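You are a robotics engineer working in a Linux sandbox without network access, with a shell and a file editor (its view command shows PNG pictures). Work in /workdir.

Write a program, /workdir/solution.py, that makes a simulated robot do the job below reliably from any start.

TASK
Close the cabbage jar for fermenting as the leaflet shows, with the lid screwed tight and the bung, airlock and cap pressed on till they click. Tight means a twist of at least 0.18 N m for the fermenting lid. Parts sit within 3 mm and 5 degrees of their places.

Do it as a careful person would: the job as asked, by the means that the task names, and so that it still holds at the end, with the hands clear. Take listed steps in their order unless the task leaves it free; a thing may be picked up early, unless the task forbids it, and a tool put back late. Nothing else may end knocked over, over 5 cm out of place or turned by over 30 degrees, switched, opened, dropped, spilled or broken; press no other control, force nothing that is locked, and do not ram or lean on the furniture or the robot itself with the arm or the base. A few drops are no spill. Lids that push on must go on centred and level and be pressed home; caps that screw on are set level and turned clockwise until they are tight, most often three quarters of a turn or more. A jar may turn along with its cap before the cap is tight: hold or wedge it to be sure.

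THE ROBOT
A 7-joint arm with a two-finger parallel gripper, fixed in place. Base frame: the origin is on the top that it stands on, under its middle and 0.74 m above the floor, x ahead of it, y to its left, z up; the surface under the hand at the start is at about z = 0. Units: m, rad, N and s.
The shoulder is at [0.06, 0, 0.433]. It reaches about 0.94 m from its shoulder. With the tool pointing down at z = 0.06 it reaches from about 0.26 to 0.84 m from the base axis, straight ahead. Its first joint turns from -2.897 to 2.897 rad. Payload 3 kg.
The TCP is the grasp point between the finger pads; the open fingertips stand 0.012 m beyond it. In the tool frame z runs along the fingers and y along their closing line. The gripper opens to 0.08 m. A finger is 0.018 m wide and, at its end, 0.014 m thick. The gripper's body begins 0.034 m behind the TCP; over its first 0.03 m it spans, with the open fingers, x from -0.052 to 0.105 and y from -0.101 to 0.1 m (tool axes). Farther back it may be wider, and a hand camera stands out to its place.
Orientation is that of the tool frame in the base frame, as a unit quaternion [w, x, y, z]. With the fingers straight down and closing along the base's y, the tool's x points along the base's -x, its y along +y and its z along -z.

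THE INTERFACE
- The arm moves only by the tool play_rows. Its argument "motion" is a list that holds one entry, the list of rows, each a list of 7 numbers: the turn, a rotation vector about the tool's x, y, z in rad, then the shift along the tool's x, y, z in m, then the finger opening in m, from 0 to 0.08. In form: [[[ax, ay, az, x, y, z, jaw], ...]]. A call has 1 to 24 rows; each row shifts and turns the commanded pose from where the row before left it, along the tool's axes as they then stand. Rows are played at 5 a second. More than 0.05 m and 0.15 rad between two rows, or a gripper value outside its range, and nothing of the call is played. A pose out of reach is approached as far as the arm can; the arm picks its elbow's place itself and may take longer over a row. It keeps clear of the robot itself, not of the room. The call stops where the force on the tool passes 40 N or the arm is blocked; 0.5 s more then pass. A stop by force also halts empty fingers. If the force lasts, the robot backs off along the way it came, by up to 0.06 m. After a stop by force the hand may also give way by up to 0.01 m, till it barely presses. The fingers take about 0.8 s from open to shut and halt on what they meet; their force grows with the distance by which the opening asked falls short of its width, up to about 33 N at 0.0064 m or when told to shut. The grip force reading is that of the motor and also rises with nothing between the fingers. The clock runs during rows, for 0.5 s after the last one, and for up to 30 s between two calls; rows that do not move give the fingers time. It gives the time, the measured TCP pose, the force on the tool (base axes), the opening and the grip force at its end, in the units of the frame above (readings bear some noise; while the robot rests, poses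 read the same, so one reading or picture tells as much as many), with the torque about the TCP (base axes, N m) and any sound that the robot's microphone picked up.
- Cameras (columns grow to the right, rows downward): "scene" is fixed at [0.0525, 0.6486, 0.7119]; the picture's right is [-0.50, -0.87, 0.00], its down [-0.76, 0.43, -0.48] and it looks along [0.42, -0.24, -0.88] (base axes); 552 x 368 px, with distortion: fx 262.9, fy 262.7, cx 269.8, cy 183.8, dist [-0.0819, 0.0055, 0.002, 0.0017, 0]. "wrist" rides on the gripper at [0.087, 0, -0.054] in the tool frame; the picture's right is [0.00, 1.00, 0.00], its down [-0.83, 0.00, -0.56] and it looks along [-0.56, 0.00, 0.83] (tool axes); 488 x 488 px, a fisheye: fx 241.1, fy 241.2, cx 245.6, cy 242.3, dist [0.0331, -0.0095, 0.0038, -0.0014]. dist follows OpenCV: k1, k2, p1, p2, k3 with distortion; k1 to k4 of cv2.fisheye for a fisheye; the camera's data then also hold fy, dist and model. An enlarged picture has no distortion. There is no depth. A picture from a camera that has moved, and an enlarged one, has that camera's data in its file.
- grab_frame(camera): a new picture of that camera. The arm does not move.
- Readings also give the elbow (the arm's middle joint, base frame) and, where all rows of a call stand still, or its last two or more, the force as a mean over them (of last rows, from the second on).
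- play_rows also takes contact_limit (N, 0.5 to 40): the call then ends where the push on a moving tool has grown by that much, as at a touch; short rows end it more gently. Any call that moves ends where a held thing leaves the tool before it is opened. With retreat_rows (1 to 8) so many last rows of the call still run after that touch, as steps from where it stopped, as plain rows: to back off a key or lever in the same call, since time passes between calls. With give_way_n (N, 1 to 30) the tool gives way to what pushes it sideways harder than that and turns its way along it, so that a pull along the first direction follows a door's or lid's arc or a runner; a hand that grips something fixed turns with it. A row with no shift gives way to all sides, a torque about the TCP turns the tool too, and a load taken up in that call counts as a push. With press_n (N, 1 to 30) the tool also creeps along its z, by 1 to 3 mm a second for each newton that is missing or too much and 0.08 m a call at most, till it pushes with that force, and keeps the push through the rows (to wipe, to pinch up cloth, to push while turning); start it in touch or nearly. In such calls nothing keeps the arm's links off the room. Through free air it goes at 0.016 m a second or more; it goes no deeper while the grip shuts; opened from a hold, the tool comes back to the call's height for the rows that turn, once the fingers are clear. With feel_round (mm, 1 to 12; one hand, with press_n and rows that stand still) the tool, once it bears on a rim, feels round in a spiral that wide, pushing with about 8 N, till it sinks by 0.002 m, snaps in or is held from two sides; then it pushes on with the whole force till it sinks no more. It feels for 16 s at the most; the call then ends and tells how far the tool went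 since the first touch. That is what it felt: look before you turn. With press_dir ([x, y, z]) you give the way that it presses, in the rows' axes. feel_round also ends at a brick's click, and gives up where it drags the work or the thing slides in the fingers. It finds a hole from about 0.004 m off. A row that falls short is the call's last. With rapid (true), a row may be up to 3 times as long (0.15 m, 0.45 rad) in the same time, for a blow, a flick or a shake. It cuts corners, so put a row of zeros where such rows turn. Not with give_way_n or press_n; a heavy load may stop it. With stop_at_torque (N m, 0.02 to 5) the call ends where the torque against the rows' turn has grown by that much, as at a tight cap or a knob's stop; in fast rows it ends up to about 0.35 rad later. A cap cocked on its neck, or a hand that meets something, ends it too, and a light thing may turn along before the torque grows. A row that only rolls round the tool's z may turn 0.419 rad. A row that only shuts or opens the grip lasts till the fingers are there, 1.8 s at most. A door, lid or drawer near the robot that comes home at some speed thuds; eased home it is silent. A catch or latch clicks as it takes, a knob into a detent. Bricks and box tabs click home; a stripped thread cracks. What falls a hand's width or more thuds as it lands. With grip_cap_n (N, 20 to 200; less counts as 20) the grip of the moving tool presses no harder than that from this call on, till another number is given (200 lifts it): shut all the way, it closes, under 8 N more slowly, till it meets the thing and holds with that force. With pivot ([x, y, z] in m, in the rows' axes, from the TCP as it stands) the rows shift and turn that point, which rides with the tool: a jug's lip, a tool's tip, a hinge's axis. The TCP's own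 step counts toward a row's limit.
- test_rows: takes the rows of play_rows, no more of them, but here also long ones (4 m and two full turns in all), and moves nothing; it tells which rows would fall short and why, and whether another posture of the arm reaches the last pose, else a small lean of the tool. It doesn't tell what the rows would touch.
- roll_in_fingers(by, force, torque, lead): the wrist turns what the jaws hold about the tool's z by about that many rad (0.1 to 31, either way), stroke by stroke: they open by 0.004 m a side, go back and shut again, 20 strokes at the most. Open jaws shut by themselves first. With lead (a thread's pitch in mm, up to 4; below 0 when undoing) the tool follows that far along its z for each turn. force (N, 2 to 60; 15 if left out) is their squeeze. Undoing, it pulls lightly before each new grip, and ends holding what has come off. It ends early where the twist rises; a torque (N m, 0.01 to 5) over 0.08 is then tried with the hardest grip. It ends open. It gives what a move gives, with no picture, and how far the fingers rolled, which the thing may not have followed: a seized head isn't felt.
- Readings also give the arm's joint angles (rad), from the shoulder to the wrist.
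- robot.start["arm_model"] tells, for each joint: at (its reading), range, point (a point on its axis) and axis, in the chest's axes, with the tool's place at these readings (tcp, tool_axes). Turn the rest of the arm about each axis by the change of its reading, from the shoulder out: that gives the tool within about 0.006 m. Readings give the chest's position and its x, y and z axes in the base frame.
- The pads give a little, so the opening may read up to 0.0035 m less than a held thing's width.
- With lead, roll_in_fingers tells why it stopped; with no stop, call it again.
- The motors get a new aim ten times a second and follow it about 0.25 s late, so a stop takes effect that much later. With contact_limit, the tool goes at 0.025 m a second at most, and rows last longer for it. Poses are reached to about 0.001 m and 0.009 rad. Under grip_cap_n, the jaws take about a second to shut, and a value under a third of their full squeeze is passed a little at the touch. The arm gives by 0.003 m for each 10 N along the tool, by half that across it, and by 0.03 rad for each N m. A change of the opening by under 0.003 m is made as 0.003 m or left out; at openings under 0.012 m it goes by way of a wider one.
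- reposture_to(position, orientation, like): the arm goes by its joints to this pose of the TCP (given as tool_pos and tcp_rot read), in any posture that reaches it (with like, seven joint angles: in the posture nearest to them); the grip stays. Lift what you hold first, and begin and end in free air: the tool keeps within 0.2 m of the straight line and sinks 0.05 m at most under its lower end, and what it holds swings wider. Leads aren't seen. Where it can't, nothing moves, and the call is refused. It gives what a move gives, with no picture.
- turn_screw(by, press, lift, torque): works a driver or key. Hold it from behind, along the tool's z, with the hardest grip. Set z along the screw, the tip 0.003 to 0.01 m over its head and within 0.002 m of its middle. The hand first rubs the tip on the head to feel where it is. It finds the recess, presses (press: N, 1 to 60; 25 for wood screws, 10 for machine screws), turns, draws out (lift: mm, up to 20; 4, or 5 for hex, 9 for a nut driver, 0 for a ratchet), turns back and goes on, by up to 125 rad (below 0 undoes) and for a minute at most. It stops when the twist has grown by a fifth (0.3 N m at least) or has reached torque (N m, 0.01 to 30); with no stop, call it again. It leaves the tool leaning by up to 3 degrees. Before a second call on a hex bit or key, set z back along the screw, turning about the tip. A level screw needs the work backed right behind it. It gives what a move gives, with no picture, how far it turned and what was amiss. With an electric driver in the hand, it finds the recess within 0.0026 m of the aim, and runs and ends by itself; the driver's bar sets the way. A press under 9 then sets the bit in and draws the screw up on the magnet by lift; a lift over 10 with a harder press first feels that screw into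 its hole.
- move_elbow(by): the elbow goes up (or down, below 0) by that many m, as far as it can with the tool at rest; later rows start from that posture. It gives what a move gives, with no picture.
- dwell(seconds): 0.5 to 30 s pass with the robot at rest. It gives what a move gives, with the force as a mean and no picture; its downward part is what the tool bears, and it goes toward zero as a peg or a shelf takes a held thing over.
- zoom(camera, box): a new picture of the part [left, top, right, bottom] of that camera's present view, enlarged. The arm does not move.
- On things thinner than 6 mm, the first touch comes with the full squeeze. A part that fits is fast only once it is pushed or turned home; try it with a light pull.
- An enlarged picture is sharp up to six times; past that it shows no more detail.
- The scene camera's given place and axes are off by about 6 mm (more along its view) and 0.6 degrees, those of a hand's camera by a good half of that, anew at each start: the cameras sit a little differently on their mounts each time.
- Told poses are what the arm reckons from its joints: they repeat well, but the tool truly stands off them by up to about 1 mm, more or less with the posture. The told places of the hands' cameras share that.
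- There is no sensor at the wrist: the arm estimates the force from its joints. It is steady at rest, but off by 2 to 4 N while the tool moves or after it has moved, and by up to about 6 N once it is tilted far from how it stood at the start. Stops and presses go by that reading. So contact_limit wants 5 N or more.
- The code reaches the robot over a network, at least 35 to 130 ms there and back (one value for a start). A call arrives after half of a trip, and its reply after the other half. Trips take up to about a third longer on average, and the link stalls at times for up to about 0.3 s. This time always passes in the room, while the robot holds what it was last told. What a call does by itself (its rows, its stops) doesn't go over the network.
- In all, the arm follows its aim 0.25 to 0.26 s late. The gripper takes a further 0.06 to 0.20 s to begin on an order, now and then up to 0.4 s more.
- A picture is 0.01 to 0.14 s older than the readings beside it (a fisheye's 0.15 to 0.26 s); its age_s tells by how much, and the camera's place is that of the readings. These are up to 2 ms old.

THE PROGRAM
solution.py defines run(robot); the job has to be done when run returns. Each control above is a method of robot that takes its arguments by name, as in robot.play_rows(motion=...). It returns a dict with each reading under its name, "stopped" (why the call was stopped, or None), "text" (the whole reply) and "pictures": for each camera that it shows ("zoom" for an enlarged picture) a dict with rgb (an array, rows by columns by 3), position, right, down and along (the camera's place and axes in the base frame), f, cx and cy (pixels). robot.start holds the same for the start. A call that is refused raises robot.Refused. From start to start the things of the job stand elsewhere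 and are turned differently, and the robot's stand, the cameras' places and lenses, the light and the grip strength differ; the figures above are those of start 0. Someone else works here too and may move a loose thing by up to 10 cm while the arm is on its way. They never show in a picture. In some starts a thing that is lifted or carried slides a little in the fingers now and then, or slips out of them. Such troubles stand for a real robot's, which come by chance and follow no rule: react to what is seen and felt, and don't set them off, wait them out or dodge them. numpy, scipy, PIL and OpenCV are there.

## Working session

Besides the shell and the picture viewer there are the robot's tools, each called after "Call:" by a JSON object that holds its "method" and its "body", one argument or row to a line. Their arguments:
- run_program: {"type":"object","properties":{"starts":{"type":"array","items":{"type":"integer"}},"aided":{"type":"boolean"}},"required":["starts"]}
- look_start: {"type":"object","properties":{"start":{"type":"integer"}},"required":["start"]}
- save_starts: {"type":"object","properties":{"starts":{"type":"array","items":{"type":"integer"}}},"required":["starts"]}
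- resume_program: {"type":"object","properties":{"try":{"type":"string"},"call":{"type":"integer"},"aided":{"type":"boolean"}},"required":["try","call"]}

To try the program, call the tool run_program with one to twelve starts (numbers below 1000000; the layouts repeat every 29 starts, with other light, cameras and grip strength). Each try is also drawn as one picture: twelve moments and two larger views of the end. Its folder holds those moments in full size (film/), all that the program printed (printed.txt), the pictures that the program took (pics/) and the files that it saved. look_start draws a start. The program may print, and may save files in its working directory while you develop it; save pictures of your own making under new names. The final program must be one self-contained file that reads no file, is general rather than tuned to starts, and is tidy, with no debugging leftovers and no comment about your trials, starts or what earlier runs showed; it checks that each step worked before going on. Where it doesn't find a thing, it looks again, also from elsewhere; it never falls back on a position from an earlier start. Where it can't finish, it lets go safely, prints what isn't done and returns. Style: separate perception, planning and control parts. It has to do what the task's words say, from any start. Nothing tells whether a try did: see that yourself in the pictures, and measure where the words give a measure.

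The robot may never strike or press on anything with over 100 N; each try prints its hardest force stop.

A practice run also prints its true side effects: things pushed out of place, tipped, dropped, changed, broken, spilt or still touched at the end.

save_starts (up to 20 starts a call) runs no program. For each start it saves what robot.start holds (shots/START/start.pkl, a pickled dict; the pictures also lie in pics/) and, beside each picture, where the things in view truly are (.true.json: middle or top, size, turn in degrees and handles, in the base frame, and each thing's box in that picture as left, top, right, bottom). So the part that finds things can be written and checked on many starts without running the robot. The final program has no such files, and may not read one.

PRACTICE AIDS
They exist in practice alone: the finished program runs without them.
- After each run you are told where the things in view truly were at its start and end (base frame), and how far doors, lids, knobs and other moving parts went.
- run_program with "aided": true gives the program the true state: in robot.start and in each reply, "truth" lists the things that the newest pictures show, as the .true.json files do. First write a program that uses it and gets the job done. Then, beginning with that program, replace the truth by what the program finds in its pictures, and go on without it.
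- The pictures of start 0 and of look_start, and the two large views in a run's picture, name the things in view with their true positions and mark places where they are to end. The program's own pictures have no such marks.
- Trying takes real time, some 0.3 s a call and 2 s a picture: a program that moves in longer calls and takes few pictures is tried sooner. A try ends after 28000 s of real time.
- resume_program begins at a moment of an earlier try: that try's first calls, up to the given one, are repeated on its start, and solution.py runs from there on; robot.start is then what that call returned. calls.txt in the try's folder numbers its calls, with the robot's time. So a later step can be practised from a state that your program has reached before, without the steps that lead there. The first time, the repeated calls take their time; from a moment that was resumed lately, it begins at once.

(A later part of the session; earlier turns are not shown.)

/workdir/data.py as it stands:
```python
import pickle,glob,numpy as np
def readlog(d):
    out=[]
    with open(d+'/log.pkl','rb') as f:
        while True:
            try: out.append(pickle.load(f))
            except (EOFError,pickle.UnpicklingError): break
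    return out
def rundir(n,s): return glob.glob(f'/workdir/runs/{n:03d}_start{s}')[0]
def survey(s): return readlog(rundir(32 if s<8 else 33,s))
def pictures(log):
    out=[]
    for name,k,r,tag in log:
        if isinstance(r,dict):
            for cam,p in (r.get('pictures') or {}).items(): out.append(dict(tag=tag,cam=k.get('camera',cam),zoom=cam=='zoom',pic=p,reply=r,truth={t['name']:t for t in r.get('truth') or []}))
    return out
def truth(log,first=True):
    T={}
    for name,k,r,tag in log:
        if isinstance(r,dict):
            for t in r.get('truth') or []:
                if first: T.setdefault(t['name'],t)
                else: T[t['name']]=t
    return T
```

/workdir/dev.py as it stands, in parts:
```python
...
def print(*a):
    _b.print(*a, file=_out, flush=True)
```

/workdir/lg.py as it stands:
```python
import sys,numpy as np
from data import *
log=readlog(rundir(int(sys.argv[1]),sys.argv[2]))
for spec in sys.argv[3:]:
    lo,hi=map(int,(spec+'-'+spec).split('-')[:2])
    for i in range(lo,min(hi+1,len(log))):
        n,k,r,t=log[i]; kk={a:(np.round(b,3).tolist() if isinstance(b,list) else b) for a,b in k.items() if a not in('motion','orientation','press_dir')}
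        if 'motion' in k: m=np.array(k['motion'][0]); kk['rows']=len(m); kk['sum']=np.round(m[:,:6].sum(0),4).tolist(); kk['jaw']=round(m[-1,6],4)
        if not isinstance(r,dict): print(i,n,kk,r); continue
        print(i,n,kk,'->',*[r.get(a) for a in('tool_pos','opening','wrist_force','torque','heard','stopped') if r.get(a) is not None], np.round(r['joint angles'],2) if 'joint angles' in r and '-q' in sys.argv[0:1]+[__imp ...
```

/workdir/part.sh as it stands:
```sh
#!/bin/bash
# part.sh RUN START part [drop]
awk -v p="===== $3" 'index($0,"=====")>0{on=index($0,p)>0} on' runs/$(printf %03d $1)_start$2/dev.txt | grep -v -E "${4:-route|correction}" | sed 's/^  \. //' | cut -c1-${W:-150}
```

Call:
{"method": "run_program", "body": {
  "starts": [136,137,138,139,140]
}}

```text
start 136: the program ran to its end; ended at 1117 s after 670 calls; force stops 0; side effects: none; picture: runs/098_start136/film.png
truly, at the start (base frame, m): follower disc middle [0.654, 0.151, 0.025], turned -137.0 degrees; stoneware weight middle [0.221, 0.058, 0.02], turned 19.0 degrees; rim seal middle [0.433, -0.024, 0.006], turned -118.0 degrees; airlock bell middle [0.216, -0.186, 0.016], turned -117.0 degrees; fermenting lid middle [0.415, 0.154, 0.021], turned 142.0 degrees; rubber bung middle [0.194, -0.132, 0.011], turned -143.0 degrees; airlock middle [0.254, -0.223, 0.017], turned -131.0 degrees; airlock cap middle [-0.055, -0.216, 0.008], turned -129.0 degrees; leaflet middle [0.556, -0.196, 0.133], turned -146.0 degrees; cabbage jar middle [0.293, -0.067, 0.079], turned -135.0 degrees
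truly, at the end (base frame, m): follower disc middle [0.294, -0.069, 0.119], turned 24.0 degrees; stoneware weight middle [0.293, -0.07, 0.119], turned -87.0 degrees; airlock bell middle [0.295, -0.067, 0.218], turned -29.0 degrees; fermenting lid middle [0.293, -0.067, 0.151], turned -53.0 degrees; rubber bung middle [0.294, -0.067, 0.173], turned -143.0 degrees; airlock middle [0.294, -0.067, 0.207], turned -14.0 degrees; airlock cap middle [0.295, -0.067, 0.243], turned -11.0 degrees; cabbage jar middle [0.293, -0.067, 0.079], turned -140.0 degrees; leaflet middle [0.556, -0.196, 0.133], turned -146.0 degrees
weight: the fingers shut to 0 mm, which is not the weight
weight: the fingers shut to 0 mm, which is not the weight
bung: the fingers shut to 18 mm, which is not the bung
bung: the bung does not show between the fingers
bung: the fingers shut to 18 mm, which is not the bung
The jar is closed.

start 137: the program ran to its end; ended at 724 s after 444 calls; force stops 0; side effects: none; picture: runs/098_start137/film.png
truly, at the start (base frame, m): follower disc middle [0.677, 0.57, 0.025], turned -127.0 degrees; stoneware weight middle [0.538, 0.334, 0.02], turned 141.0 degrees; rim seal middle [0.516, 0.529, 0.006], turned -63.0 degrees; airlock bell middle [0.353, -0.081, 0.016], turned -73.0 degrees; fermenting lid middle [0.755, 0.317, 0.021], turned 31.0 degrees; rubber bung middle [0.167, -0.124, 0.011], turned 83.0 degrees; airlock middle [0.471, 0.073, 0.017], turned -87.0 degrees; airlock cap middle [0.309, 0.143, 0.008], turned -68.0 degrees; leaflet middle [0.646, -0.019, 0.133], turned -139.0 degrees; drying block middle [0.191, -0.007, 0.011], turned -135.0 degrees; cabbage jar middle [0.435, 0.216, 0.079], turned -135.0 degrees
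truly, at the end (base frame, m): follower disc middle [0.435, 0.216, 0.119], turned -10.0 degrees; stoneware weight middle [0.435, 0.216, 0.119], turned 122.0 degrees; airlock bell middle [0.436, 0.216, 0.217], turned 48.0 degrees; fermenting lid middle [0.435, 0.216, 0.151], turned -95.0 degrees; rubber bung middle [0.435, 0.216, 0.173], turned 80.0 degrees; airlock middle [0.435, 0.216, 0.206], turned 39.0 degrees; airlock cap middle [0.436, 0.216, 0.243], turned 36.0 degrees; cabbage jar middle [0.435, 0.216, 0.079], turned -140.0 degrees; leaflet middle [0.646, -0.019, 0.133], turned -139.0 degrees
lid: it slipped out of the fingers
bung: it slipped out of the fingers
The jar is closed.

start 138: the program ran to its end; ended at 947 s after 558 calls; force stops 0; side effects: none; picture: runs/098_start138/film.png
truly, at the start (base frame, m): follower disc middle [0.087, -0.155, 0.025], turned -173.0 degrees; stoneware weight middle [0.241, 0.044, 0.02], turned 54.0 degrees; rim seal middle [0.155, 0.301, 0.006], turned 8.0 degrees; airlock bell middle [0.247, -0.294, 0.016], turned 101.0 degrees; fermenting lid middle [0.343, 0.16, 0.021], turned -10.0 degrees; rubber bung middle [0.316, -0.372, 0.011], turned 96.0 degrees; airlock middle [0.119, -0.467, 0.017], turned 97.0 degrees; airlock cap middle [0.357, -0.257, 0.008], turned 163.0 degrees; leaflet middle [0.559, -0.046, 0.133], turned -101.0 degrees; cabbage jar middle [0.255, -0.14, 0.079], turned -90.0 degrees
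truly, at the end (base frame, m): follower disc middle [0.255, -0.14, 0.119], turned -152.0 degrees; airlock bell middle [0.257, -0.142, 0.217], turned 131.0 degrees; fermenting lid middle [0.255, -0.14, 0.151], turned 113.0 degrees; rubber bung middle [0.255, -0.14, 0.173], turned 105.0 degrees; airlock middle [0.255, -0.14, 0.206], turned -44.0 degrees; airlock cap middle [0.255, -0.14, 0.243], turned -125.0 degrees; cabbage jar middle [0.255, -0.14, 0.079], turned -95.0 degrees; leaflet middle [0.559, -0.046, 0.133], turned -101.0 degrees; drying block middle [0.24, -0.47, 0.011], turned -90.0 degrees
bung: the bung does not show between the fingers
The jar is closed.

start 139: the program ran to its end; ended at 878 s after 500 calls; force stops 0; side effects: none; picture: runs/098_start139/film.png
truly, at the start (base frame, m): follower disc middle [0.375, -0.185, 0.025], turned -171.0 degrees; stoneware weight middle [0.499, 0.061, 0.02], turned -31.0 degrees; rim seal middle [0.576, -0.277, 0.006], turned -138.0 degrees; airlock bell middle [0.132, -0.148, 0.016], turned -151.0 degrees; fermenting lid middle [0.484, -0.122, 0.021], turned 100.0 degrees; rubber bung middle [0.272, -0.062, 0.011], turned -92.0 degrees; airlock middle [0.056, -0.274, 0.017], turned 176.0 degrees; airlock cap middle [0.341, -0.072, 0.008], turned 72.0 degrees; leaflet middle [0.257, -0.454, 0.133], turned 169.0 degrees; cabbage jar middle [0.26, -0.205, 0.079], turned -180.0 degrees
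truly, at the end (base frame, m): follower disc middle [0.26, -0.205, 0.119], turned 153.0 degrees; stoneware weight middle [0.259, -0.205, 0.119], turned -111.0 degrees; airlock bell middle [0.259, -0.206, 0.217], turned -33.0 degrees; fermenting lid middle [0.26, -0.205, 0.151], turned -48.0 degrees; rubber bung middle [0.26, -0.205, 0.173], turned 127.0 degrees; airlock middle [0.26, -0.205, 0.207], turned -57.0 degrees; airlock cap middle [0.26, -0.206, 0.243], turned 103.0 degrees; cabbage jar middle [0.26, -0.205, 0.079], turned 175.0 degrees; leaflet middle [0.257, -0.454, 0.133], turned 169.0 degrees
The jar is closed.

start 140: the program ran to its end; ended at 650 s after 378 calls; force stops 0; side effects: none; picture: runs/098_start140/film.png
truly, at the start (base frame, m): follower disc middle [0.407, 0.272, 0.025], turned -162.0 degrees; stoneware weight middle [0.469, 0.353, 0.02], turned 56.0 degrees; rim seal middle [0.677, 0.405, 0.006], turned 173.0 degrees; airlock bell middle [0.312, -0.145, 0.016], turned -132.0 degrees; fermenting lid middle [0.57, 0.196, 0.021], turned -12.0 degrees; rubber bung middle [0.106, -0.226, 0.011], turned 146.0 degrees; airlock middle [0.288, -0.229, 0.017], turned -49.0 degrees; airlock cap middle [0.272, -0.057, 0.008], turned 171.0 degrees; cabbage jar middle [0.435, 0.074, 0.079], turned -135.0 degrees; leaflet middle [0.651, -0.085, 0.133], turned -128.0 degrees
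truly, at the end (base frame, m): follower disc middle [0.436, 0.074, 0.119], turned -46.0 degrees; stoneware weight middle [0.436, 0.074, 0.119], turned -98.0 degrees; airlock bell middle [0.437, 0.074, 0.218], turned -117.0 degrees; fermenting lid middle [0.435, 0.074, 0.151], turned 156.0 degrees; rubber bung middle [0.435, 0.074, 0.174], turned 158.0 degrees; airlock middle [0.436, 0.074, 0.207], turned 23.0 degrees; airlock cap middle [0.436, 0.073, 0.243], turned 141.0 degrees; cabbage jar middle [0.435, 0.074, 0.079], turned -139.0 degrees; leaflet middle [0.651, -0.085, 0.133], turned -128.0 degrees
The jar is closed.
```

```bash
cd /workdir && W=170 ./part.sh 98 136 weight "zzz" | head -60; W=170 ./part.sh 98 136 bung "turned\|pressed\|eased" | head -70
```

```text
103 ===== weight
103 route [cost 5.04 goal [220.  58.  44.] yaw -135 tilt 57 tw 0.0 REGRIP q [ 0.6 -0.2  0.   2.6 -0.2  1.7 -0.1]] (-1, -1)
111 close look weight <e0.95 c0.87 s1.00> 0.0<e0.95 c0.87 s1.00>
111 correction 0.000982 0 0.00699
115 gripped weight 0.0261 28.1 [-0 0.0005 0.0004]
116 route [cost 0.46 goal [ 293. -387.   44.] yaw 15 tilt 57 tw 0.0 direct q [-1.3 -0.1 -0.1  2.5  1.1  1.2  0.8]] (-2, -1)
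127 route [cost 2.66 goal [ 293. -387.   44.] yaw -120 tilt -17 tw 0.0 direct q [-2.1 -0.1  0.9  2.3  0.4  1.1 -2.4]] (-1, -1)
135 close look weight <e0.96 c0.37 s1.00> 0.0<e0.96 c0.37 s1.00>
135 correction 0.0003342 0 0.05
139 gripped weight 0.0258 28 [-0.0005 -0.0002 -0.0002]
140 route [cost 0.86 goal [294. -67. 144.] yaw -15 tilt -17 tw 0.0 direct q [-0.3 -0.5  0.   2.7 -0.   1.3 -3.2]] (-1, -1)
148 in hand weight <e0.96 c0.33 s0.84> shift [-0.36 0.01 -0.08] turn [0.24 0.18 -0.08]
152 at mouth [-0.34 0.36 50.67] 0.006312
155 lowered [0.56 -0.34 2.97] [-0.6, 0.0, -1.8] False
159 route [cost 1.29 goal [331. -78. 343.] yaw -90 tilt 0 tw 0.0 direct q [ 0.2 -0.8 -0.5  3.  -0.4  1.  -1.5]] (-1, -1)
164 route [cost 1.30 goal [331. -78. 343.] yaw 90 tilt 0 tw 0.0 direct q [ 0.2 -0.8 -0.5  3.  -0.4  1.   1.6]] (-1, -1)
167 neck <e0.47 c0.00 s1.00> (0.5 -0.0 -0.9 | 0.0 0.0 57.3)
167 on jar weight <e0.87 c0.72 s1.00> (-0.9 -2.1 -1.3 | 0.1 0.0 57.3)
weight: the weight does not sit right on the jar
168 route [cost 1.29 goal [331. -78. 343.] yaw -90 tilt 0 tw 0.0 direct q [ 0.2 -0.8 -0.5  3.  -0.4  1.  -1.5]] (-1, -1)
171 route [cost 1.30 goal [331. -78. 343.] yaw 90 tilt 0 tw 0.0 direct q [ 0.2 -0.8 -0.5  3.  -0.4  1.   1.6]] (-1, -1)
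174 neck <e0.51 c0.00 s1.00> (0.4 -0.1 -0.9 | 0.0 0.0 57.3)
174 on jar weight <e0.87 c0.73 s1.00> (-1.1 -1.8 -1.3 | 0.1 0.0 57.3)
174 route [cost 6.99 goal [292. -69. 143.] yaw 165 tilt 12 tw 0.0 direct q [ 0.3 -0.6 -0.6  2.8 -0.4  1.1  0.3]] (-1, -1)
182 gripped weight 0 19.8 [-0.0004 0.0003 0.0231]
weight: the fingers shut to 0 mm, which is not the weight
185 route [cost 1.29 goal [331. -78. 343.] yaw -90 tilt 0 tw 0.0 direct q [ 0.2 -0.8 -0.5  3.  -0.4  1.  -1.5]] (-1, -1)
188 route [cost 1.30 goal [331. -78. 343.] yaw 90 tilt 0 tw 0.0 direct q [ 0.2 -0.8 -0.5  3.  -0.4  1.   1.6]] (-1, -1)
191 neck <e0.50 c0.00 s1.00> (0.5 0.1 -1.1 | 0.0 0.0 57.3)
191 on jar weight <e0.88 c0.73 s1.00> (-0.8 -1.5 -1.4 | 0.1 -0.0 57.3)
191 route [cost 6.93 goal [293. -69. 143.] yaw -15 tilt -12 tw 0.0 direct q [ 0.3 -0.6 -0.6  2.8 -0.4  1.1 -2.8]] (-1, -1)
199 gripped weight 0 21.7 [-0.0006 -0.0013 0.0257]
weight: the fingers shut to 0 mm, which is not the weight
202 route [cost 1.29 goal [331. -78. 343.] yaw -90 tilt 0 tw 0.0 direct q [ 0.2 -0.8 -0.5  3.  -0.4  1.  -1.5]] (-1, -1)
205 route [cost 1.30 goal [331. -78. 343.] yaw 90 tilt 0 tw 0.0 direct q [ 0.2 -0.8 -0.5  3.  -0.4  1.   1.6]] (-1, -1)
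208 neck <e0.51 c0.00 s1.00> (0.5 0.1 -1.1 | 0.0 0.0 57.3)
208 on jar weight <e0.86 c0.73 s1.00> (-0.9 -1.9 -1.3 | 0.1 0.1 57.3)
208 route [cost 7.96 goal [293. -69. 143.] yaw 165 tilt 12 tw 0.0 direct q [ 0.3 -0.6 -0.6  2.8 -0.4  1.1  0.3]] (-1, -1)
216 gripped weight 0 21.8 [-0.0001 -0.0001 0.0272]
weight: the fingers shut to 0 mm, which is not the weight
219 route [cost 1.29 goal [331. -78. 343.] yaw -90 tilt 0 tw 0.0 direct q [ 0.2 -0.8 -0.5  3.  -0.4  1.  -1.5]] (-1, -1)
222 route [cost 1.30 goal [331. -78. 343.] yaw 90 tilt 0 tw 0.0 direct q [ 0.2 -0.8 -0.5  3.  -0.4  1.   1.6]] (-1, -1)
225 neck <e0.52 c0.00 s1.00> (0.8 -0.5 -0.7 | 0.0 0.0 57.3)
225 on jar weight <e0.87 c0.72 s1.00> (-0.8 -2.0 -1.2 | 0.1 0.1 57.3)
225 route [cost 7.92 goal [293. -69. 143.] yaw -15 tilt -12 tw 0.0 direct q [ 0.3 -0.6 -0.6  2.8 -0.4  1.1 -2.8]] (-1, -1)
233 gripped weight 0 21.9 [-0.0004 -0.0006 0.0271]
weight: the fingers shut to 0 mm, which is not the weight
236 route [cost 1.29 goal [331. -78. 343.] yaw -90 tilt 0 tw 0.0 direct q [ 0.2 -0.8 -0.5  3.  -0.4  1.  -1.5]] (-1, -1)
239 route [cost 1.30 goal [331. -78. 343.] yaw 90 tilt 0 tw 0.0 direct q [ 0.2 -0.8 -0.5  3.  -0.4  1.   1.6]] (-1, -1)
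242 neck <e0.49 c0.00 s1.00> (0.7 -0.6 -0.7 | 0.0 0.0 57.3)
242 on jar weight <e0.88 c0.73 s1.00> (-1.2 -1.3 -1.7 | 0.1 0.0 57.3)
376 ===== bung
376 route [cost 6.16 goal [ 193. -132.   28.] yaw 90 tilt 40 tw 0.0 REGRIP q [-1.8 -0.6  0.7  2.7  0.5  1.6  0. ]] (-1, -1)
385 close look bung <e1.00 c1.00 s1.00> 0.0<e1.00 c1.00 s1.00>
385 correction 0.001948 0 0.003171
390 gripped bung 0.0223 4.4 [-0.0001 -0.0005 -0.0001]
391 route [cost 0.43 goal [519. 159.  28.] yaw -165 tilt 40 tw 0.0 direct q [0.3 0.4 0.  1.7 0.  1.8 0.1]] (-2, -3)
402 route [cost 2.36 goal [519. 159.  27.] yaw -165 tilt 17 tw 0.0 direct q [0.3 0.1 0.  2.1 0.  1.2 0.1]] (-1, -1)
410 close look bung <e0.90 c1.00 s1.00> 0.0<e0.90 c1.00 s1.00> 1.1<e0.38 c0.89 s1.00> 1.1<e0.37 c0.91 s1.00> 1.6<e0.31 c0.70 s1.00> 3.1<e0.30 c0.72 s1.00>
410 correction 0.0008809 0 0.05
415 gripped bung 0.0177 16.9 [0.0002 0.0005 -0.0005]
bung: the fingers shut to 18 mm, which is not the bung
418 route [cost 2.37 goal [520. 159.  27.] yaw 15 tilt -17 tw 0.0 direct q [ 0.3  0.1  0.   2.1  0.   1.2 -3.1]] (-1, -1)
426 close look bung <e0.96 c0.79 s1.00> 0.0<e0.96 c0.79 s1.00> 1.6<e0.44 c0.65 s1.00>
426 correction 0.0006087 0 0.05
430 gripped bung 0.0217 1.3 [0.0002 -0.0003 -0.0001]
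431 route [cost 1.00 goal [293. -67. 190.] yaw -30 tilt -17 tw -0.9 direct q [ 0.2 -0.6 -0.5  2.8 -0.2  1.2 -2.7]] (-2, -4)
438 in hand bung <e0.18 c0.08 s0.83> shift [1.09 -0.15 1.28] turn [0.09 2.51 -0.03]
bung: the bung does not show between the fingers
438 route [cost 0.43 goal [519. 159.  27.] yaw 15 tilt -17 tw 0.0 direct q [ 0.3  0.1  0.   2.1  0.   1.2 -3.1]] (-4, -3)
450 gone bung <e0.28 c0.16 s1.00>
450 located bung <e0.73 c0.96 s1.00> (535.3 164.0 -0.0 | 0.0 0.0 57.3) 5
450 route [cost 2.36 goal [535. 164.  27.] yaw 15 tilt -17 tw 0.0 direct q [ 0.3  0.2  0.   2.   0.   1.2 -3.1]] (-1, -1)
458 close look bung <e0.97 c0.69 s1.00> 0.0<e0.97 c0.69 s1.00> 1.6<e0.48 c0.60 s1.00>
458 correction 0.0008951 0 0.05
463 gripped bung 0.0177 16.7 [0.0007 -0.0002 0.0006]
bung: the fingers shut to 18 mm, which is not the bung
466 route [cost 2.41 goal [535. 164.  27.] yaw -120 tilt 17 tw 0.0 direct q [ 0.5  0.1 -0.1  2.1 -0.2  1.2 -0.6]] (-1, -1)
474 close look bung <e0.94 c1.00 s1.00> 0.0<e0.94 c1.00 s1.00> 1.1<e0.41 c0.91 s1.00> 1.1<e0.38 c0.90 s1.00> 3.1<e0.33 c0.73 s1.00>
474 correction 0.0005351 0 0.05
478 gripped bung 0.022 2.9 [-0.0005 0.0004 0]
479 route [cost 0.99 goal [293. -67. 190.] yaw 150 tilt 17 tw -0.9 direct q [ 0.2 -0.6 -0.5  2.8 -0.2  1.2  0.4]] (-2, -4)
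486 in hand bung <e0.81 c0.79 s0.78> shift [-0.58 0.23 2.8] turn [-0.08 -0.68 -0.02]
490 at mouth [0.15 -0.03 11.4] 0.002961
493 pressed 10 [0.23 -0.11 3.9] [-1.5, 0.7, 10.1] False
494 pressed 15 [0.23 -0.11 2.8] [-2.6, 1.1, 14.2] False
495 pressed 20 [0.33 0.29 -0.8] [-7.0, 2.8, 22.8] True
497 eased [0.23 0.29 -0.8] [1.4, -0.3, -1.7]
497 lowered [0.25 0.37 -0.8] [1.4, -0.3, -1.7] True
498 route [cost 1.29 goal [331. -78. 343.] yaw -90 tilt 0 tw 0.0 direct q [ 0.2 -0.8 -0.5  3.  -0.4  1.  -1.5]] (-1, -1)
503 route [cost 1.30 goal [331. -78. 343.] yaw 90 tilt 0 tw 0.0 direct q [ 0.2 -0.8 -0.5  3.  -0.4  1.   1.6]] (-1, -1)
506 on jar bung <e0.86 c1.00 s1.00> (0.1 0.1 -0.0 | 0.2 -1.1 57.3)
```

```bash
cd /workdir && W=170 ./part.sh 98 138 bell "zzz" | head -40; grep -h "on jar bell" runs/09[5678]*/dev.txt | cut -c1-120; cat t63.py
```

```text
483 ===== bell
483 route [cost 2.59 goal [ 245. -294.   35.] yaw -60 tilt -17 tw 0.0 direct q [-1.  -0.3  0.   2.6  0.   1.1 -3.1]] (-1, -1)
491 close look bell <e0.94 c1.00 s1.00> 0.0<e0.94 c1.00 s1.00> 3.1<e0.72 c1.00 s1.00>
491 correction 0.000988 0 0.02465
495 gripped bell 0.0222 22.6 [-0.0002 0.0003 0.0004]
496 route [cost 0.90 goal [ 255. -140.  261.] yaw -30 tilt -17 tw 0.0 direct q [-0.  -0.7 -0.6  2.7 -0.3  1.3 -2.9]] (-1, -1)
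504 in hand bell <e0.96 c0.75 s0.84> shift [0.91 0.25 -0.4] turn [0.03 0.07 -0.01]
508 at mouth [0.11 -0.09 22.27] 0.004565
509 lowered [0.81 -0.79 0.37] [0.2, -0.4, 4.0] False
510 route [cost 1.71 goal [ 319. -186.  343.] yaw -135 tilt 0 tw 0.0 direct q [-0.1 -0.7 -0.6  2.9 -0.5  0.9 -1. ]] (-1, -1)
515 route [cost 2.16 goal [ 368. -221.  343.] yaw 45 tilt 0 tw 0.0 direct q [-0.6 -0.4  0.   2.7  0.   0.8  1.7]] (-1, -1)
519 on jar bell <e0.61 c0.18 s1.00> (1.1 -1.2 -0.2 | 0.1 -0.5 57.3)
519 on jar, wider bell <e0.61 c0.18 s1.00> (1.1 -1.2 -0.2 | 0.1 -0.5 57.3)
  . 377 on jar bell <e0.71 c0.30 s1.00> (0.1 0.4 1.0 | 0.6 -0.6 57.3)
  . 372 on jar bell <e0.73 c0.25 s1.00> (-1.2 -0.3 -0.2 | 0.3 0.5 57.3)
  . 409 on jar bell <e0.67 c0.26 s1.00> (0.3 -0.9 -0.7 | 0.1 0.8 57.3)
  . 331 on jar bell <e0.72 c0.41 s1.00> (0.1 0.2 0.4 | 0.1 0.4 57.3)
  . 333 on jar bell <e0.54 c0.41 s1.00> (0.6 0.7 0.5 | 0.5 0.6 57.3)
  . 381 on jar bell <e0.72 c0.35 s1.00> (0.2 -0.5 0.3 | -0.0 0.4 57.3)
  . 443 on jar bell <e0.53 c0.38 s1.00> (-0.1 0.1 0.7 | 0.6 0.4 57.3)
  . 386 on jar bell <e0.71 c0.34 s1.00> (1.0 0.3 0.1 | 0.0 -0.1 57.3)
  . 364 on jar bell <e0.70 c0.31 s1.00> (-0.6 -0.3 0.4 | 0.3 0.4 57.3)
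  . 395 on jar bell <e0.68 c0.35 s1.00> (-0.0 -0.3 -0.8 | 0.0 -0.1 57.3)
  . 335 on jar bell <e0.70 c0.29 s1.00> (0.0 -0.1 0.0 | -0.2 -0.0 57.3)
  . 348 on jar bell <e0.67 c0.39 s1.00> (-1.1 1.3 0.3 | -0.2 0.1 57.3)
  . 329 on jar bell <e0.70 c0.26 s1.00> (1.1 -0.1 0.5 | -0.2 0.2 57.3)
  . 385 on jar bell <e0.61 c0.35 s1.00> (0.4 0.9 0.1 | 0.1 0.2 57.3)
  . 428 on jar bell <e0.51 c0.30 s1.00> (-0.9 -0.6 -0.9 | 0.4 0.6 57.3)
  . 627 on jar bell <e0.72 c0.33 s1.00> (-0.4 0.3 -0.0 | 1.0 -0.2 57.3)
  . 406 on jar bell <e0.71 c0.39 s1.00> (-0.1 0.4 0.9 | 0.3 0.7 57.3)
  . 519 on jar bell <e0.61 c0.18 s1.00> (1.1 -1.2 -0.2 | 0.1 -0.5 57.3)
  . 462 on jar bell <e0.52 c0.26 s1.00> (-0.5 -0.6 0.3 | -0.4 0.5 57.3)
  . 339 on jar bell <e0.69 c0.37 s1.00> (0.2 0.7 0.5 | 0.2 -0.0 57.3)
import sys,glob,numpy as np
from data import *
for run in sys.argv[1:]:
  for d in sorted(glob.glob('runs/%03d_start*'%int(run))):
    log=readlog(d); T={}
    for n,k,r,tag in log:
        if isinstance(r,dict):
            for t in r.get('truth') or []: T[t['name'].split()[-1]]=t
    if 'jar' not in T: continue
    j=np.array(T['jar']['centre'])
    print(d[5:], *['%s %s t%s'%(nm[:4],np.round((np.array(T[nm]['centre'])-j*(1,1,0))*1000).astype(int).tolist(),T[nm].get('tilt')) for nm in ('disc','weight','seal','lid','bung','airlock','bell','cap') if nm in T])
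```

```bash
cd /workdir && Q=-q python lg.py 98 136 149-158 178-182 | cut -c1-260;  python lg.py 98 136 413-415 429-430 | cut -c1-220; python - <<'E'
from data import *
log=readlog(rundir(98,'136'))
for i in (153,154,181,182): print(i,log[i][2]['text'].split('\n')[-5:])
E
```

```text
149 play_rows {'rows': 1, 'sum': [0.0014, -0.0011, -0.0006, 0.0015, 0.0003, 0.0054], 'jaw': np.float64(0.0)} -> [0.2942, -0.0671, 0.2022] 0.0258 [-1.4, -0.7, -2.4] [0.01, -0.1, 0.0] [-0.22 -0.22 -0.07  3.01 -0.03  0.65 -3.14] 
150 play_rows {'rows': 1, 'sum': [-0.0, 0.0, -0.0, 0.0005, 0.0005, 0.0021], 'jaw': np.float64(0.0)} -> [0.2938, -0.0682, 0.2008] 0.0258 [-0.9, -0.3, -2.0] [0.05, -0.15, 0.06] [-0.22 -0.21 -0.08  3.01 -0.04  0.64 -3.14] 
151 play_rows {'rows': 1, 'sum': [-0.0, 0.0, -0.0, 0.001, -0.0003, 0.0032], 'jaw': np.float64(0.0)} -> [0.2935, -0.0682, 0.1972] 0.0258 [-1.1, 0.6, -1.6] [-0.17, -0.1, 0.21] [-0.22 -0.19 -0.08  3.01 -0.04  0.63 -3.14] 
152 play_rows {'rows': 1, 'sum': [-0.0, 0.0, -0.0, 0.0009, -0.0004, 0.0024], 'jaw': np.float64(0.0)} -> [0.2936, -0.0672, 0.1947] 0.0258 [-0.6, 0.2, -2.1] [-0.08, -0.13, 0.06] [-0.21 -0.18 -0.08  3.01 -0.03  0.61 -3.14] 
153 play_rows {'contact_limit': 6, 'rows': 24, 'sum': [-0.0, 0.0, 0.0, 0.0072, 0.0001, 0.0227], 'jaw': np.float64(0.0)} -> [0.294, -0.0675, 0.1721] 0.0258 [-0.2, 1.5, -2.7] [-0.13, 0.04, 0.14] [-0.21 -0.07 -0.08  3.   -0.02  0.51 -3.15] 
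154 play_rows {'contact_limit': 6, 'rows': 24, 'sum': [-0.0, 0.0, -0.0, 0.0072, 0.0001, 0.0227], 'jaw': np.float64(0.0)} -> [0.2948, -0.0677, 0.1494] 0.0258 [0.1, 0.2, -2.0] [-0.13, -0.05, -0.02] [-0.2   0.04 -0.08  2.98  0.    0.42 -3.16] 
155 play_rows {'contact_limit': 6, 'rows': 3, 'sum': [-0.0, 0.0, 0.0, 0.0009, 0.0, 0.0028], 'jaw': np.float64(0.0)} -> [0.2945, -0.0679, 0.147] 0.0258 [-0.6, 0.0, -1.8] [-0.15, -0.12, 0.0] [-0.2   0.06 -0.08  2.98  0.01  0.41 -3.17] 
156 play_rows {'rows': 1, 'sum': [-0.0, 0.0, -0.0, -0.0006, -0.0002, 0.0002], 'jaw': np.float64(0.0)} -> [0.2945, -0.0679, 0.1465] 0.0258 [-1.1, 0.0, -2.2] [-0.15, -0.08, -0.04] [-0.2   0.06 -0.08  2.98  0.01  0.4  -3.17] 
157 play_rows {'rows': 1, 'sum': [-0.0, 0.0, -0.0, -0.0004, -0.0001, -0.0001], 'jaw': np.float64(0.0)} -> [0.294, -0.0671, 0.1465] 0.0258 [-0.6, -0.7, -2.4] [-0.04, -0.05, -0.03] [-0.2   0.06 -0.08  2.98  0.01  0.4  -3.17] 
158 play_rows {'rows': 1, 'sum': [0.0003, 0.0, 0.002, -0.0, 0.0002, -0.0002], 'jaw': np.float64(0.0)} -> [0.2939, -0.0673, 0.147] 0.0258 [-1.0, -0.6, -1.9] [0.02, -0.06, -0.06] [-0.2   0.05 -0.08  2.98  0.01  0.4  -3.17] 
178 play_rows {'rows': 2, 'sum': [0.0083, -0.0044, -0.0043, 0.0044, 0.0002, 0.0221], 'jaw': np.float64(0.032)} -> [0.293, -0.0687, 0.2073] 0.0325 [-1.5, -0.3, -1.5] [-0.05, -0.21, 0.02] [ 0.58 -0.51 -1.14  3.03 -0.8   0.73  0.51] 
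179 play_rows {'rows': 3, 'sum': [-0.0053, 0.0034, 0.0005, -0.0049, -0.0005, 0.0255], 'jaw': np.float64(0.032)} -> [0.2929, -0.0696, 0.1815] 0.0325 [-0.6, 1.2, -1.0] [-0.21, -0.17, 0.16] [ 0.72 -0.33 -1.27  3.03 -0.76  0.55  0.47] 
180 play_rows {'contact_limit': 9, 'rows': 3, 'sum': [-0.0033, 0.0032, 0.0007, -0.0054, 0.0004, 0.0289], 'jaw': np.float64(0.032)} -> [0.2923, -0.0689, 0.1654] 0.0325 [-1.8, -0.4, 0.2] [-0.15, -0.26, 0.08] [ 0.91 -0.21 -1.42  3.03 -0.64  0.43  0.39] 
181 play_rows {'contact_limit': 9, 'rows': 3, 'sum': [0.0056, -0.0043, 0.0034, -0.005, -0.0003, 0.0225], 'jaw': np.float64(0.032)} -> [0.2922, -0.0689, 0.1654] 0.0325 [-1.8, -0.3, -0.1] [-0.16, -0.26, 0.09] [ 0.91 -0.21 -1.42  3.03 -0.64  0.43  0.39] 
182 play_rows {'rows': 1, 'sum': [0.0, 0.0, 0.0, 0.0, 0.0, 0.0], 'jaw': np.float64(0.0)} -> [0.2922, -0.0689, 0.1654] 0.0 [-2.0, -0.5, -0.1] [-0.14, -0.27, 0.08] [ 0.91 -0.21 -1.42  3.03 -0.64  0.43  0.39] 
413 play_rows {'contact_limit': 9, 'rows': 1, 'sum': [-0.0024, -0.0071, -0.0016, -0.0008, 0.0, 0.0086], 'jaw': np.float64(0.041)} -> [0.5197, 0.1595, 0.0263] 0.0412 [-1.2, -0.2, -1.3] [-0.14, -0.21, 0.13]  
414 play_rows {'rows': 1, 'sum': [0.0, 0.0, 0.0, 0.0, 0.0, 0.0], 'jaw': np.float64(0.0215)} -> [0.5197, 0.1596, 0.0263] 0.022 [-1.3, -0.3, -1.5] [-0.12, -0.2, 0.09] stopped in row 1: the held thing left the tool; the com
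415 play_rows {'rows': 1, 'sum': [0.0, 0.0, 0.0, 0.0, 0.0, 0.0], 'jaw': np.float64(0.0215)} -> [0.5198, 0.1597, 0.0264] 0.0177 [-1.1, -0.2, 0.2] [-0.07, -0.2, 0.11]  
429 play_rows {'contact_limit': 9, 'rows': 1, 'sum': [0.0003, 0.0019, -0.0029, 0.0008, -0.0002, 0.0084], 'jaw': np.float64(0.041)} -> [0.5204, 0.1602, 0.0269] 0.0406 [-3.1, -0.1, -1.2] [-0.12, -0.34, 0.12]  
430 play_rows {'rows': 1, 'sum': [0.0, 0.0, 0.0, 0.0, 0.0, 0.0], 'jaw': np.float64(0.0215)} -> [0.5203, 0.1593, 0.0269] 0.0217 [-3.2, 0.1, -1.3] [-0.09, -0.25, 0.0]  
153 ['joint angles: [-0.206, -0.07, -0.08, 3.0, -0.019, 0.513, -3.149]', 'elbow: [0.117, -0.019, 0.7541]', "joints allow a turn about the tool's z of: [5.236, -0.524]", 'chest position: [0.0, -0.0002, 0.4328]', 'chest axes: [[1.0, 0.0, 0.0], [0.0, 1.0, 0.0], [0.0, 0.0, 1.0]]']
154 ['joint angles: [-0.201, 0.042, -0.077, 2.985, 0.003, 0.417, -3.164]', 'elbow: [0.1521, -0.0249, 0.745]', "joints allow a turn about the tool's z of: [5.236, -0.524]", 'chest position: [0.0, -0.0002, 0.4328]', 'chest axes: [[1.0, 0.0, 0.0], [0.0, 1.0, 0.0], [0.0, 0.0, 1.0]]']
181 ['elbow: [0.0899, -0.0928, 0.7449]', "out of reach, approached as far as the arm can: row 1 (row 1: the arm would meet the robot's body; short by 0.008 m and 0.0 rad)", "joints allow a turn about the tool's z of: [1.571, 0.0]", 'chest position: [0.0, -0.0002, 0.4328]', 'chest axes: [[1.0, 0.0, 0.0], [0.0, 1.0, 0.0], [0.0, 0.0, 1.0]]']
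182 ['joint angles: [0.906, -0.213, -1.419, 3.03, -0.641, 0.431, 0.391]', 'elbow: [0.0899, -0.0928, 0.7449]', "joints allow a turn about the tool's z of: [1.571, 0.0]", 'chest position: [0.0, -0.0002, 0.4328]', 'chest axes: [[1.0, 0.0, 0.0], [0.0, 1.0, 0.0], [0.0, 0.0, 1.0]]']
```

```bash
cd /workdir && W=150 ./part.sh 98 136 "follower" "zzz" | tail -22; for d in runs/08[578]* runs/09[5678]*; do echo -n "${d:5} "; awk '/===== follower/{p=1} /===== rim/{p=0} p&&/lowered|on jar (f|w)/{sub(/^ +\. [0-9]+ /,""); sub(/<.*> /,""); sub(/\|.*/,""); sub(/\] \[.*/,"]"); sub(/on jar (follower )?/,""); printf "%s ",$0}' $d/dev.txt | cut -c1-190; echo; done | grep -v '^$'
```

```text
26 route [cost 2.30 goal [652. 150.  43.] yaw -165 tilt -17 tw 0.0 direct q [ 0.2  0.1  0.   2.2  0.   0.5 -0. ]] (-1, -1)
34 close look follower disc <e0.10 c0.06 s1.00>
34 propped follower disc ('<e0.23 c0.22 s1.00>', '(643.5 128.3 28.2 | 41.0 23.1 -32.7)') ('<e0.16 c0.17 s1.00>', '(645.0 124.3 31.5 | 27.5 29.5 -40.7)
34 route [cost 0.42 goal [467. 103. 400.] yaw -166 tilt 13 tw 0.0 direct q [ 0.2 -0.2  0.   2.4  0.   1.2 -0. ]] (-1, -1)
38 located follower disc <e0.85 c0.99 s1.00> (721.8 133.6 0.0 | 0.0 0.0 57.3) 2
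38 route [cost 4.65 goal [722. 134.  43.] yaw -45 tilt 57 tw 0.0 REGRIP q [ 1.   0.4 -0.7  2.  -1.1  0.8 -1.1]] (-1, -1)
47 close look follower disc <e0.95 c1.00 s0.95> 0.0<e0.95 c1.00 s0.95>
47 correction 0.003538 0 0.01365
51 gripped follower disc 0.011 28.1 [-0.0003 -0.0002 -0]
52 route [cost 0.46 goal [ 293. -387.   43.] yaw 15 tilt 57 tw 0.0 direct q [-1.3 -0.1 -0.1  2.5  1.1  1.2  0.8]] (-1, -1)
65 route [cost 2.65 goal [ 293. -387.   43.] yaw -120 tilt -17 tw 0.0 direct q [-2.1 -0.1  0.9  2.3  0.4  1.1 -2.4]] (-1, -1)
73 close look follower disc <e0.93 c0.72 s1.00> 0.0<e0.93 c0.72 s1.00>
73 correction 0.0004218 0 0.05
77 gripped follower disc 0.011 28.2 [0.0007 0.0003 0.0009]
78 route [cost 0.86 goal [293. -67. 138.] yaw -15 tilt -17 tw 0.0 direct q [-0.3 -0.5  0.   2.7 -0.   1.3 -3.2]] (-1, -1)
86 in hand follower disc <e0.86 c0.60 s0.90> shift [0.83 0.12 2.62] turn [0.05 -1.26 -0.01]
90 at mouth [-0.15 -0.65 55.66] 0.008637
93 lowered [0.95 -0.25 0.86] [-1.5, 0.9, 0.5] False
95 route [cost 1.29 goal [331. -78. 343.] yaw -90 tilt 0 tw 0.0 direct q [ 0.2 -0.8 -0.5  3.  -0.4  1.  -1.5]] (-1, -1)
100 route [cost 1.30 goal [331. -78. 343.] yaw 90 tilt 0 tw 0.0 direct q [ 0.2 -0.8 -0.5  3.  -0.4  1.   1.6]] (-1, -1)
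103 neck <e0.45 c0.00 s1.00> (0.6 0.2 -0.8 | 0.0 0.0 57.3)
103 on jar follower disc <e0.76 c0.82 s1.00> (-0.2 -1.1 -0.7 | 0.2 0.1 57.3)
085_start22 lowered [0.49 -0.06 2.27] disc (-0.6 0.5 -0.2  lowered [0.85 -0.77 2.2] weight (-0.4 -0.1 -0.3  
085_start23 lowered [-0.69 -0.51 0.97] disc (0.5 1.2 -0.3  lowered [-0.47 -1.5 -0.65] weight (0.9 0.6 -0.5  
087_start57 lowered [-0.74 0.11 0.91] disc (0.6 -0.4 -0.4  lowered [-0.73 -0.85 -0.33] weight (0.0 -0.6 -0.5  
087_start74 lowered [1.03 -0.11 0.82] disc (-1.0 -0.3 0.0  lowered [0.2 0.58 -0.42] weight (-1.1 0.2 0.1  
087_start78 lowered [0.42 -0.07 2.28] disc (0.2 0.6 -0.7  lowered [0.54 -0.12 2.6] weight (-1.1 -0.6 -0.2  
088_start116 lowered [0.32 0.56 0.45] disc (-0.0 0.1 -0.4  lowered [-0.03 0.08 -0.33] weight (-0.3 0.4 -0.8  
088_start117 lowered [0.17 -0.3 1.21] disc (0.4 -0.8 -0.1  lowered [0.04 0.3 -0.04] weight (0.9 -0.8 -0.1  
088_start118 lowered [-0.74 -0.73 0.72] disc (-0.3 0.7 -0.0  lowered [0.47 -0.52 -0.48] weight (-0.2 0.5 -0.3  
088_start119 lowered [-0.08 -0.06 0.45] disc (0.7 -0.3 -0.2  lowered [-0.34 -0.28 -0.54] weight (0.5 0.5 -0.6  
088_start120 lowered [-0.03 0.25 0.95] disc (0.1 -0.5 -0.1  lowered [-0.39 -0.4 -0.31] weight (0.1 -0.5 -0.3  
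095_start121 lowered [-0.19 -0.37 0.95] disc (-0.7 -0.7 0.4  lowered [0.34 -1.15 -0.27] weight (-0.5 0.2 -0.6  
095_start122 lowered [-0.01 -0.36 0.32] disc (-0.7 -0.1 -0.3  lowered [1.11 0.18 -0.67] weight (-0.2 0.2 -0.2  
095_start123 lowered [0.52 -0.23 0.09] disc (-0.7 0.1 -0.3  lowered [-0.05 -0.03 -0.16] weight (-0.2 0.4 -1.6  
095_start124 lowered [0.16 -0.36 0.48] disc (-0.7 0.2 -0.3  lowered [0.41 -0.13 -0.11] weight (0.0 -0.1 -0.5  
095_start125 lowered [0.56 -0.24 0.74] disc (-0.5 0.4 -0.4  lowered [-0.06 -0.18 -0.01] weight (-0.2 0.4 -0.9  
096_start126 lowered [0.87 0.81 2.52] disc (-0.1 0.4 -0.5  lowered [0.62 -0.2 2.01] weight (0.1 -0.4 -1.0  
096_start127 lowered [1.12 -0.4 0.47] disc (0.3 0.1 0.2  lowered [0.18 -0.26 -0.29] weight (0.5 0.1 -0.7  
096_start128 lowered [0.17 0.19 0.02] disc (0.2 0.1 -0.4  lowered [0.99 1.14 -0.01] weight (0.2 0.2 -0.4  
096_start129 lowered [0.74 -0.03 0.51] disc (0.4 0.4 -0.4  lowered [-0.1 -0.09 -0.28] weight (-0.0 -0.1 -0.3  
096_start130 lowered [-0.28 0.43 0.24] disc (-0.5 0.6 -0.8  lowered [0.65 0.11 -0.78] weight (-0.7 0.1 -0.9  
097_start131 lowered [0.19 -0.18 0.08] disc (0.5 -0.1 -0.9  lowered [-0.22 -0.45 -0.63] weight (0.0 -0.2 -0.6  
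097_start132 lowered [-0.46 0.1 0.34] disc (0.6 0.7 -0.5  lowered [0.64 0.36 -0.42] weight (-0.9 0.2 -1.0  
097_start133 lowered [0.4 0.3 0.54] disc (-0.3 0.0 0.0  lowered [0.09 -0.13 -0.22] weight (0.6 -0.3 0.0  
097_start134 lowered [-0.36 0.33 1.02] disc (-0.3 0.1 -0.5  lowered [-0.36 0.21 3.34] lowered [0.74 -0.19 3.14] lowered [0.75 -0.12 0.07] weight (-0.0 0.8 -0.6  
097_start135 lowered [0.61 0.25 0.03] disc (-0.8 -0.7 0.3  lowered [-1.07 -0.1 -1.03] weight (0.1 -0.5 0.1  
098_start136 lowered [0.95 -0.25 0.86] disc (-0.2 -1.1 -0.7  lowered [0.56 -0.34 2.97] weight (-0.9 -2.1 -1.3  weight (-1.1 -1.8 -1.3  weight (-0.8 -1.5 -1.4  weight (-0.9 -1.9 -1.3  weight (-0.8 -2.0 -1
098_start137 lowered [-0.33 -0.01 1.11] disc (-0.4 0.1 0.3  lowered [0.22 0.09 -0.49] weight (0.1 -0.0 -0.1  
098_start138 lowered [1.31 -1.13 2.6] disc (-0.0 1.2 -0.8  lowered [0.32 -1.23 2.12] weight (-0.9 -1.6 -0.7  
098_start139 lowered [-0.52 -0.52 0.8] disc (-0.4 0.8 0.7  lowered [-0.23 -0.08 -0.71] weight (-0.5 -0.6 -0.3  
098_start140 lowered [-0.42 0.03 0.7] disc (0.3 -0.5 -0.4  lowered [0.03 0.43 -0.39] weight (0.4 0.2 -0.7  
```

```bash
cd /workdir && for d in runs/08[578]* runs/09[5678]*; do echo -n "${d:5} "; awk '/===== bell/{p=1} /===== cap/{p=0} p&&/lowered|on jar b|in hand|route.*2[56][0-9]\.\]/{sub(/^ +\. [0-9]+ /,""); sub(/<.*> /,""); sub(/\|.*/,""); sub(/\] \[.*/,"]"); sub(/on jar bell/,""); sub(/route.*yaw/,"yaw"); sub(/tw .*/,""); sub(/turn.*/,""); sub(/in hand bell shift/,""); printf "%s ",$0}' $d/dev.txt | cut -c1-190; echo; done | grep -v '^$'; grep -c "which is not the bung" runs/08[578]*/dev.txt runs/09[5678]*/dev.txt | grep -v ":0"
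```

```text
085_start22 yaw -15 tilt -17   [0.01 0.37 -0.18]  lowered [1.15 -0.66 0.4]  (0.5 -0.2 0.5  
085_start23 yaw -60 tilt -6   [0.76 0.26 -0.8]  lowered [0.13 -0.47 0.23]  (0.4 0.1 0.6  
087_start57 yaw -75 tilt 0   [0.01 0.09 0.25]  lowered [-0.26 -0.29 -0.33]  (-0.2 0.1 0.5  
087_start74 yaw 15 tilt 0   [0.14 0.36 0.02]  lowered [-0.29 -0.27 -0.34]  (-0.8 0.0 0.4  
087_start78 yaw -0 tilt -17   [0.86 0.3 -0.35]  lowered [0.22 -0.2 0.83]  (0.4 0.1 1.4  
088_start116 yaw 60 tilt 0   [-0.02 0.3 -1]  lowered [0.13 0.35 -0.04]  (0.5 0.1 0.5  
088_start117 yaw 135 tilt 0   [0.37 0.32 -1.09]  lowered [0.18 0.01 -0.26]  (0.6 -0.1 0.1  
088_start118 yaw 180 tilt 17   [0.64 0.12 0.02]  lowered [0.38 -0.52 0.52]  (1.2 -0.7 0.5  
088_start119 
088_start120 yaw -150 tilt 0   [-0.55 0.09 -0.65]  lowered [0.3 0.02 -0.49]  (0.1 -0.9 0.8  
095_start121 yaw 75 tilt 0   [0.92 -0.05 -0.06]  lowered [0.1 0.01 -0.11]  (0.1 0.4 1.0  
095_start122 yaw 180 tilt 6   [-0.36 0.18 0.53]  lowered [0.24 0.26 -1.04]  (-1.2 -0.3 -0.2  
095_start123 yaw -135 tilt 0   [-0.87 0.18 -0.11]  lowered [0.85 -0.24 -0.48]  (0.3 -0.9 -0.7  
095_start124 yaw 120 tilt 0   [-0.71 0.18 -0.45]  lowered [0.33 -0.42 -0.78]  (0.1 0.2 0.4  
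095_start125 yaw 30 tilt -23   [1.14 -0.07 -1.02]  lowered [0.37 -0.18 0.38]  (0.6 0.7 0.5  
096_start126 yaw -135 tilt 11   [-0.55 0.11 -0.74]  lowered [0.25 0.64 -0.28]  (0.2 -0.5 0.3  
096_start127 yaw -15 tilt 0   [0.08 0.29 -0.5]  lowered [-0.33 -0.03 -0.45]  (-0.1 0.1 0.7  
096_start128 yaw 30 tilt -11   [-0.29 0.16 -0.45]  lowered [0.53 0.81 -0.64]  (1.0 0.3 0.1  
096_start129 yaw -165 tilt 0   [0.53 0.11 -0.47]  lowered [-0.13 0.45 -1.01]  (-0.6 -0.3 0.4  
096_start130 yaw 180 tilt 0   [0.43 0.26 -0.6]  lowered [-0.48 -0.77 -0.61]  (-0.0 -0.3 -0.8  
097_start131 yaw 90 tilt 0   [0.34 0.05 -0.3]  lowered [0.21 -0.03 -0.8]  (0.0 -0.1 0.0  
097_start132 yaw 120 tilt 0   [-0.15 0.1 -0.45]  lowered [0.09 0.44 -1.13]  (-1.1 1.3 0.3  
097_start133 yaw 15 tilt -23   [-0.3 0.11 -0.9]  lowered [0.97 0.11 0.79]  (1.1 -0.1 0.5  
097_start134 yaw -165 tilt 0   [0.31 0.01 -0.74]  lowered [0.51 0.07 0.01]  (0.4 0.9 0.1  
097_start135 yaw -15 tilt -23   [-0.66 0.16 0.29]  lowered [0.42 -0.31 -0.02]  (-0.9 -0.6 -0.9  
098_start136 yaw -0 tilt -17   [2.09 0.3 1.71]  lowered [0.05 -0.32 0.68]  (-0.4 0.3 -0.0  
098_start137 yaw -30 tilt 0   [-0.35 0.17 0.22]  lowered [0.65 -0.93 -0.38]  (-0.1 0.4 0.9  
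098_start138 yaw -30 tilt -17   [0.91 0.25 -0.4]  lowered [0.81 -0.79 0.37]  (1.1 -1.2 -0.2  
098_start139 yaw 120 tilt 6   [-0.33 0.33 -0.02]  lowered [0.44 -0.87 -0.54]  (-0.5 -0.6 0.3  
098_start140 yaw -15 tilt 0   [0.33 0.35 0.26]  lowered [-0.02 -0.69 -0.59]  (0.2 0.7 0.5  
runs/098_start136/dev.txt:2
```

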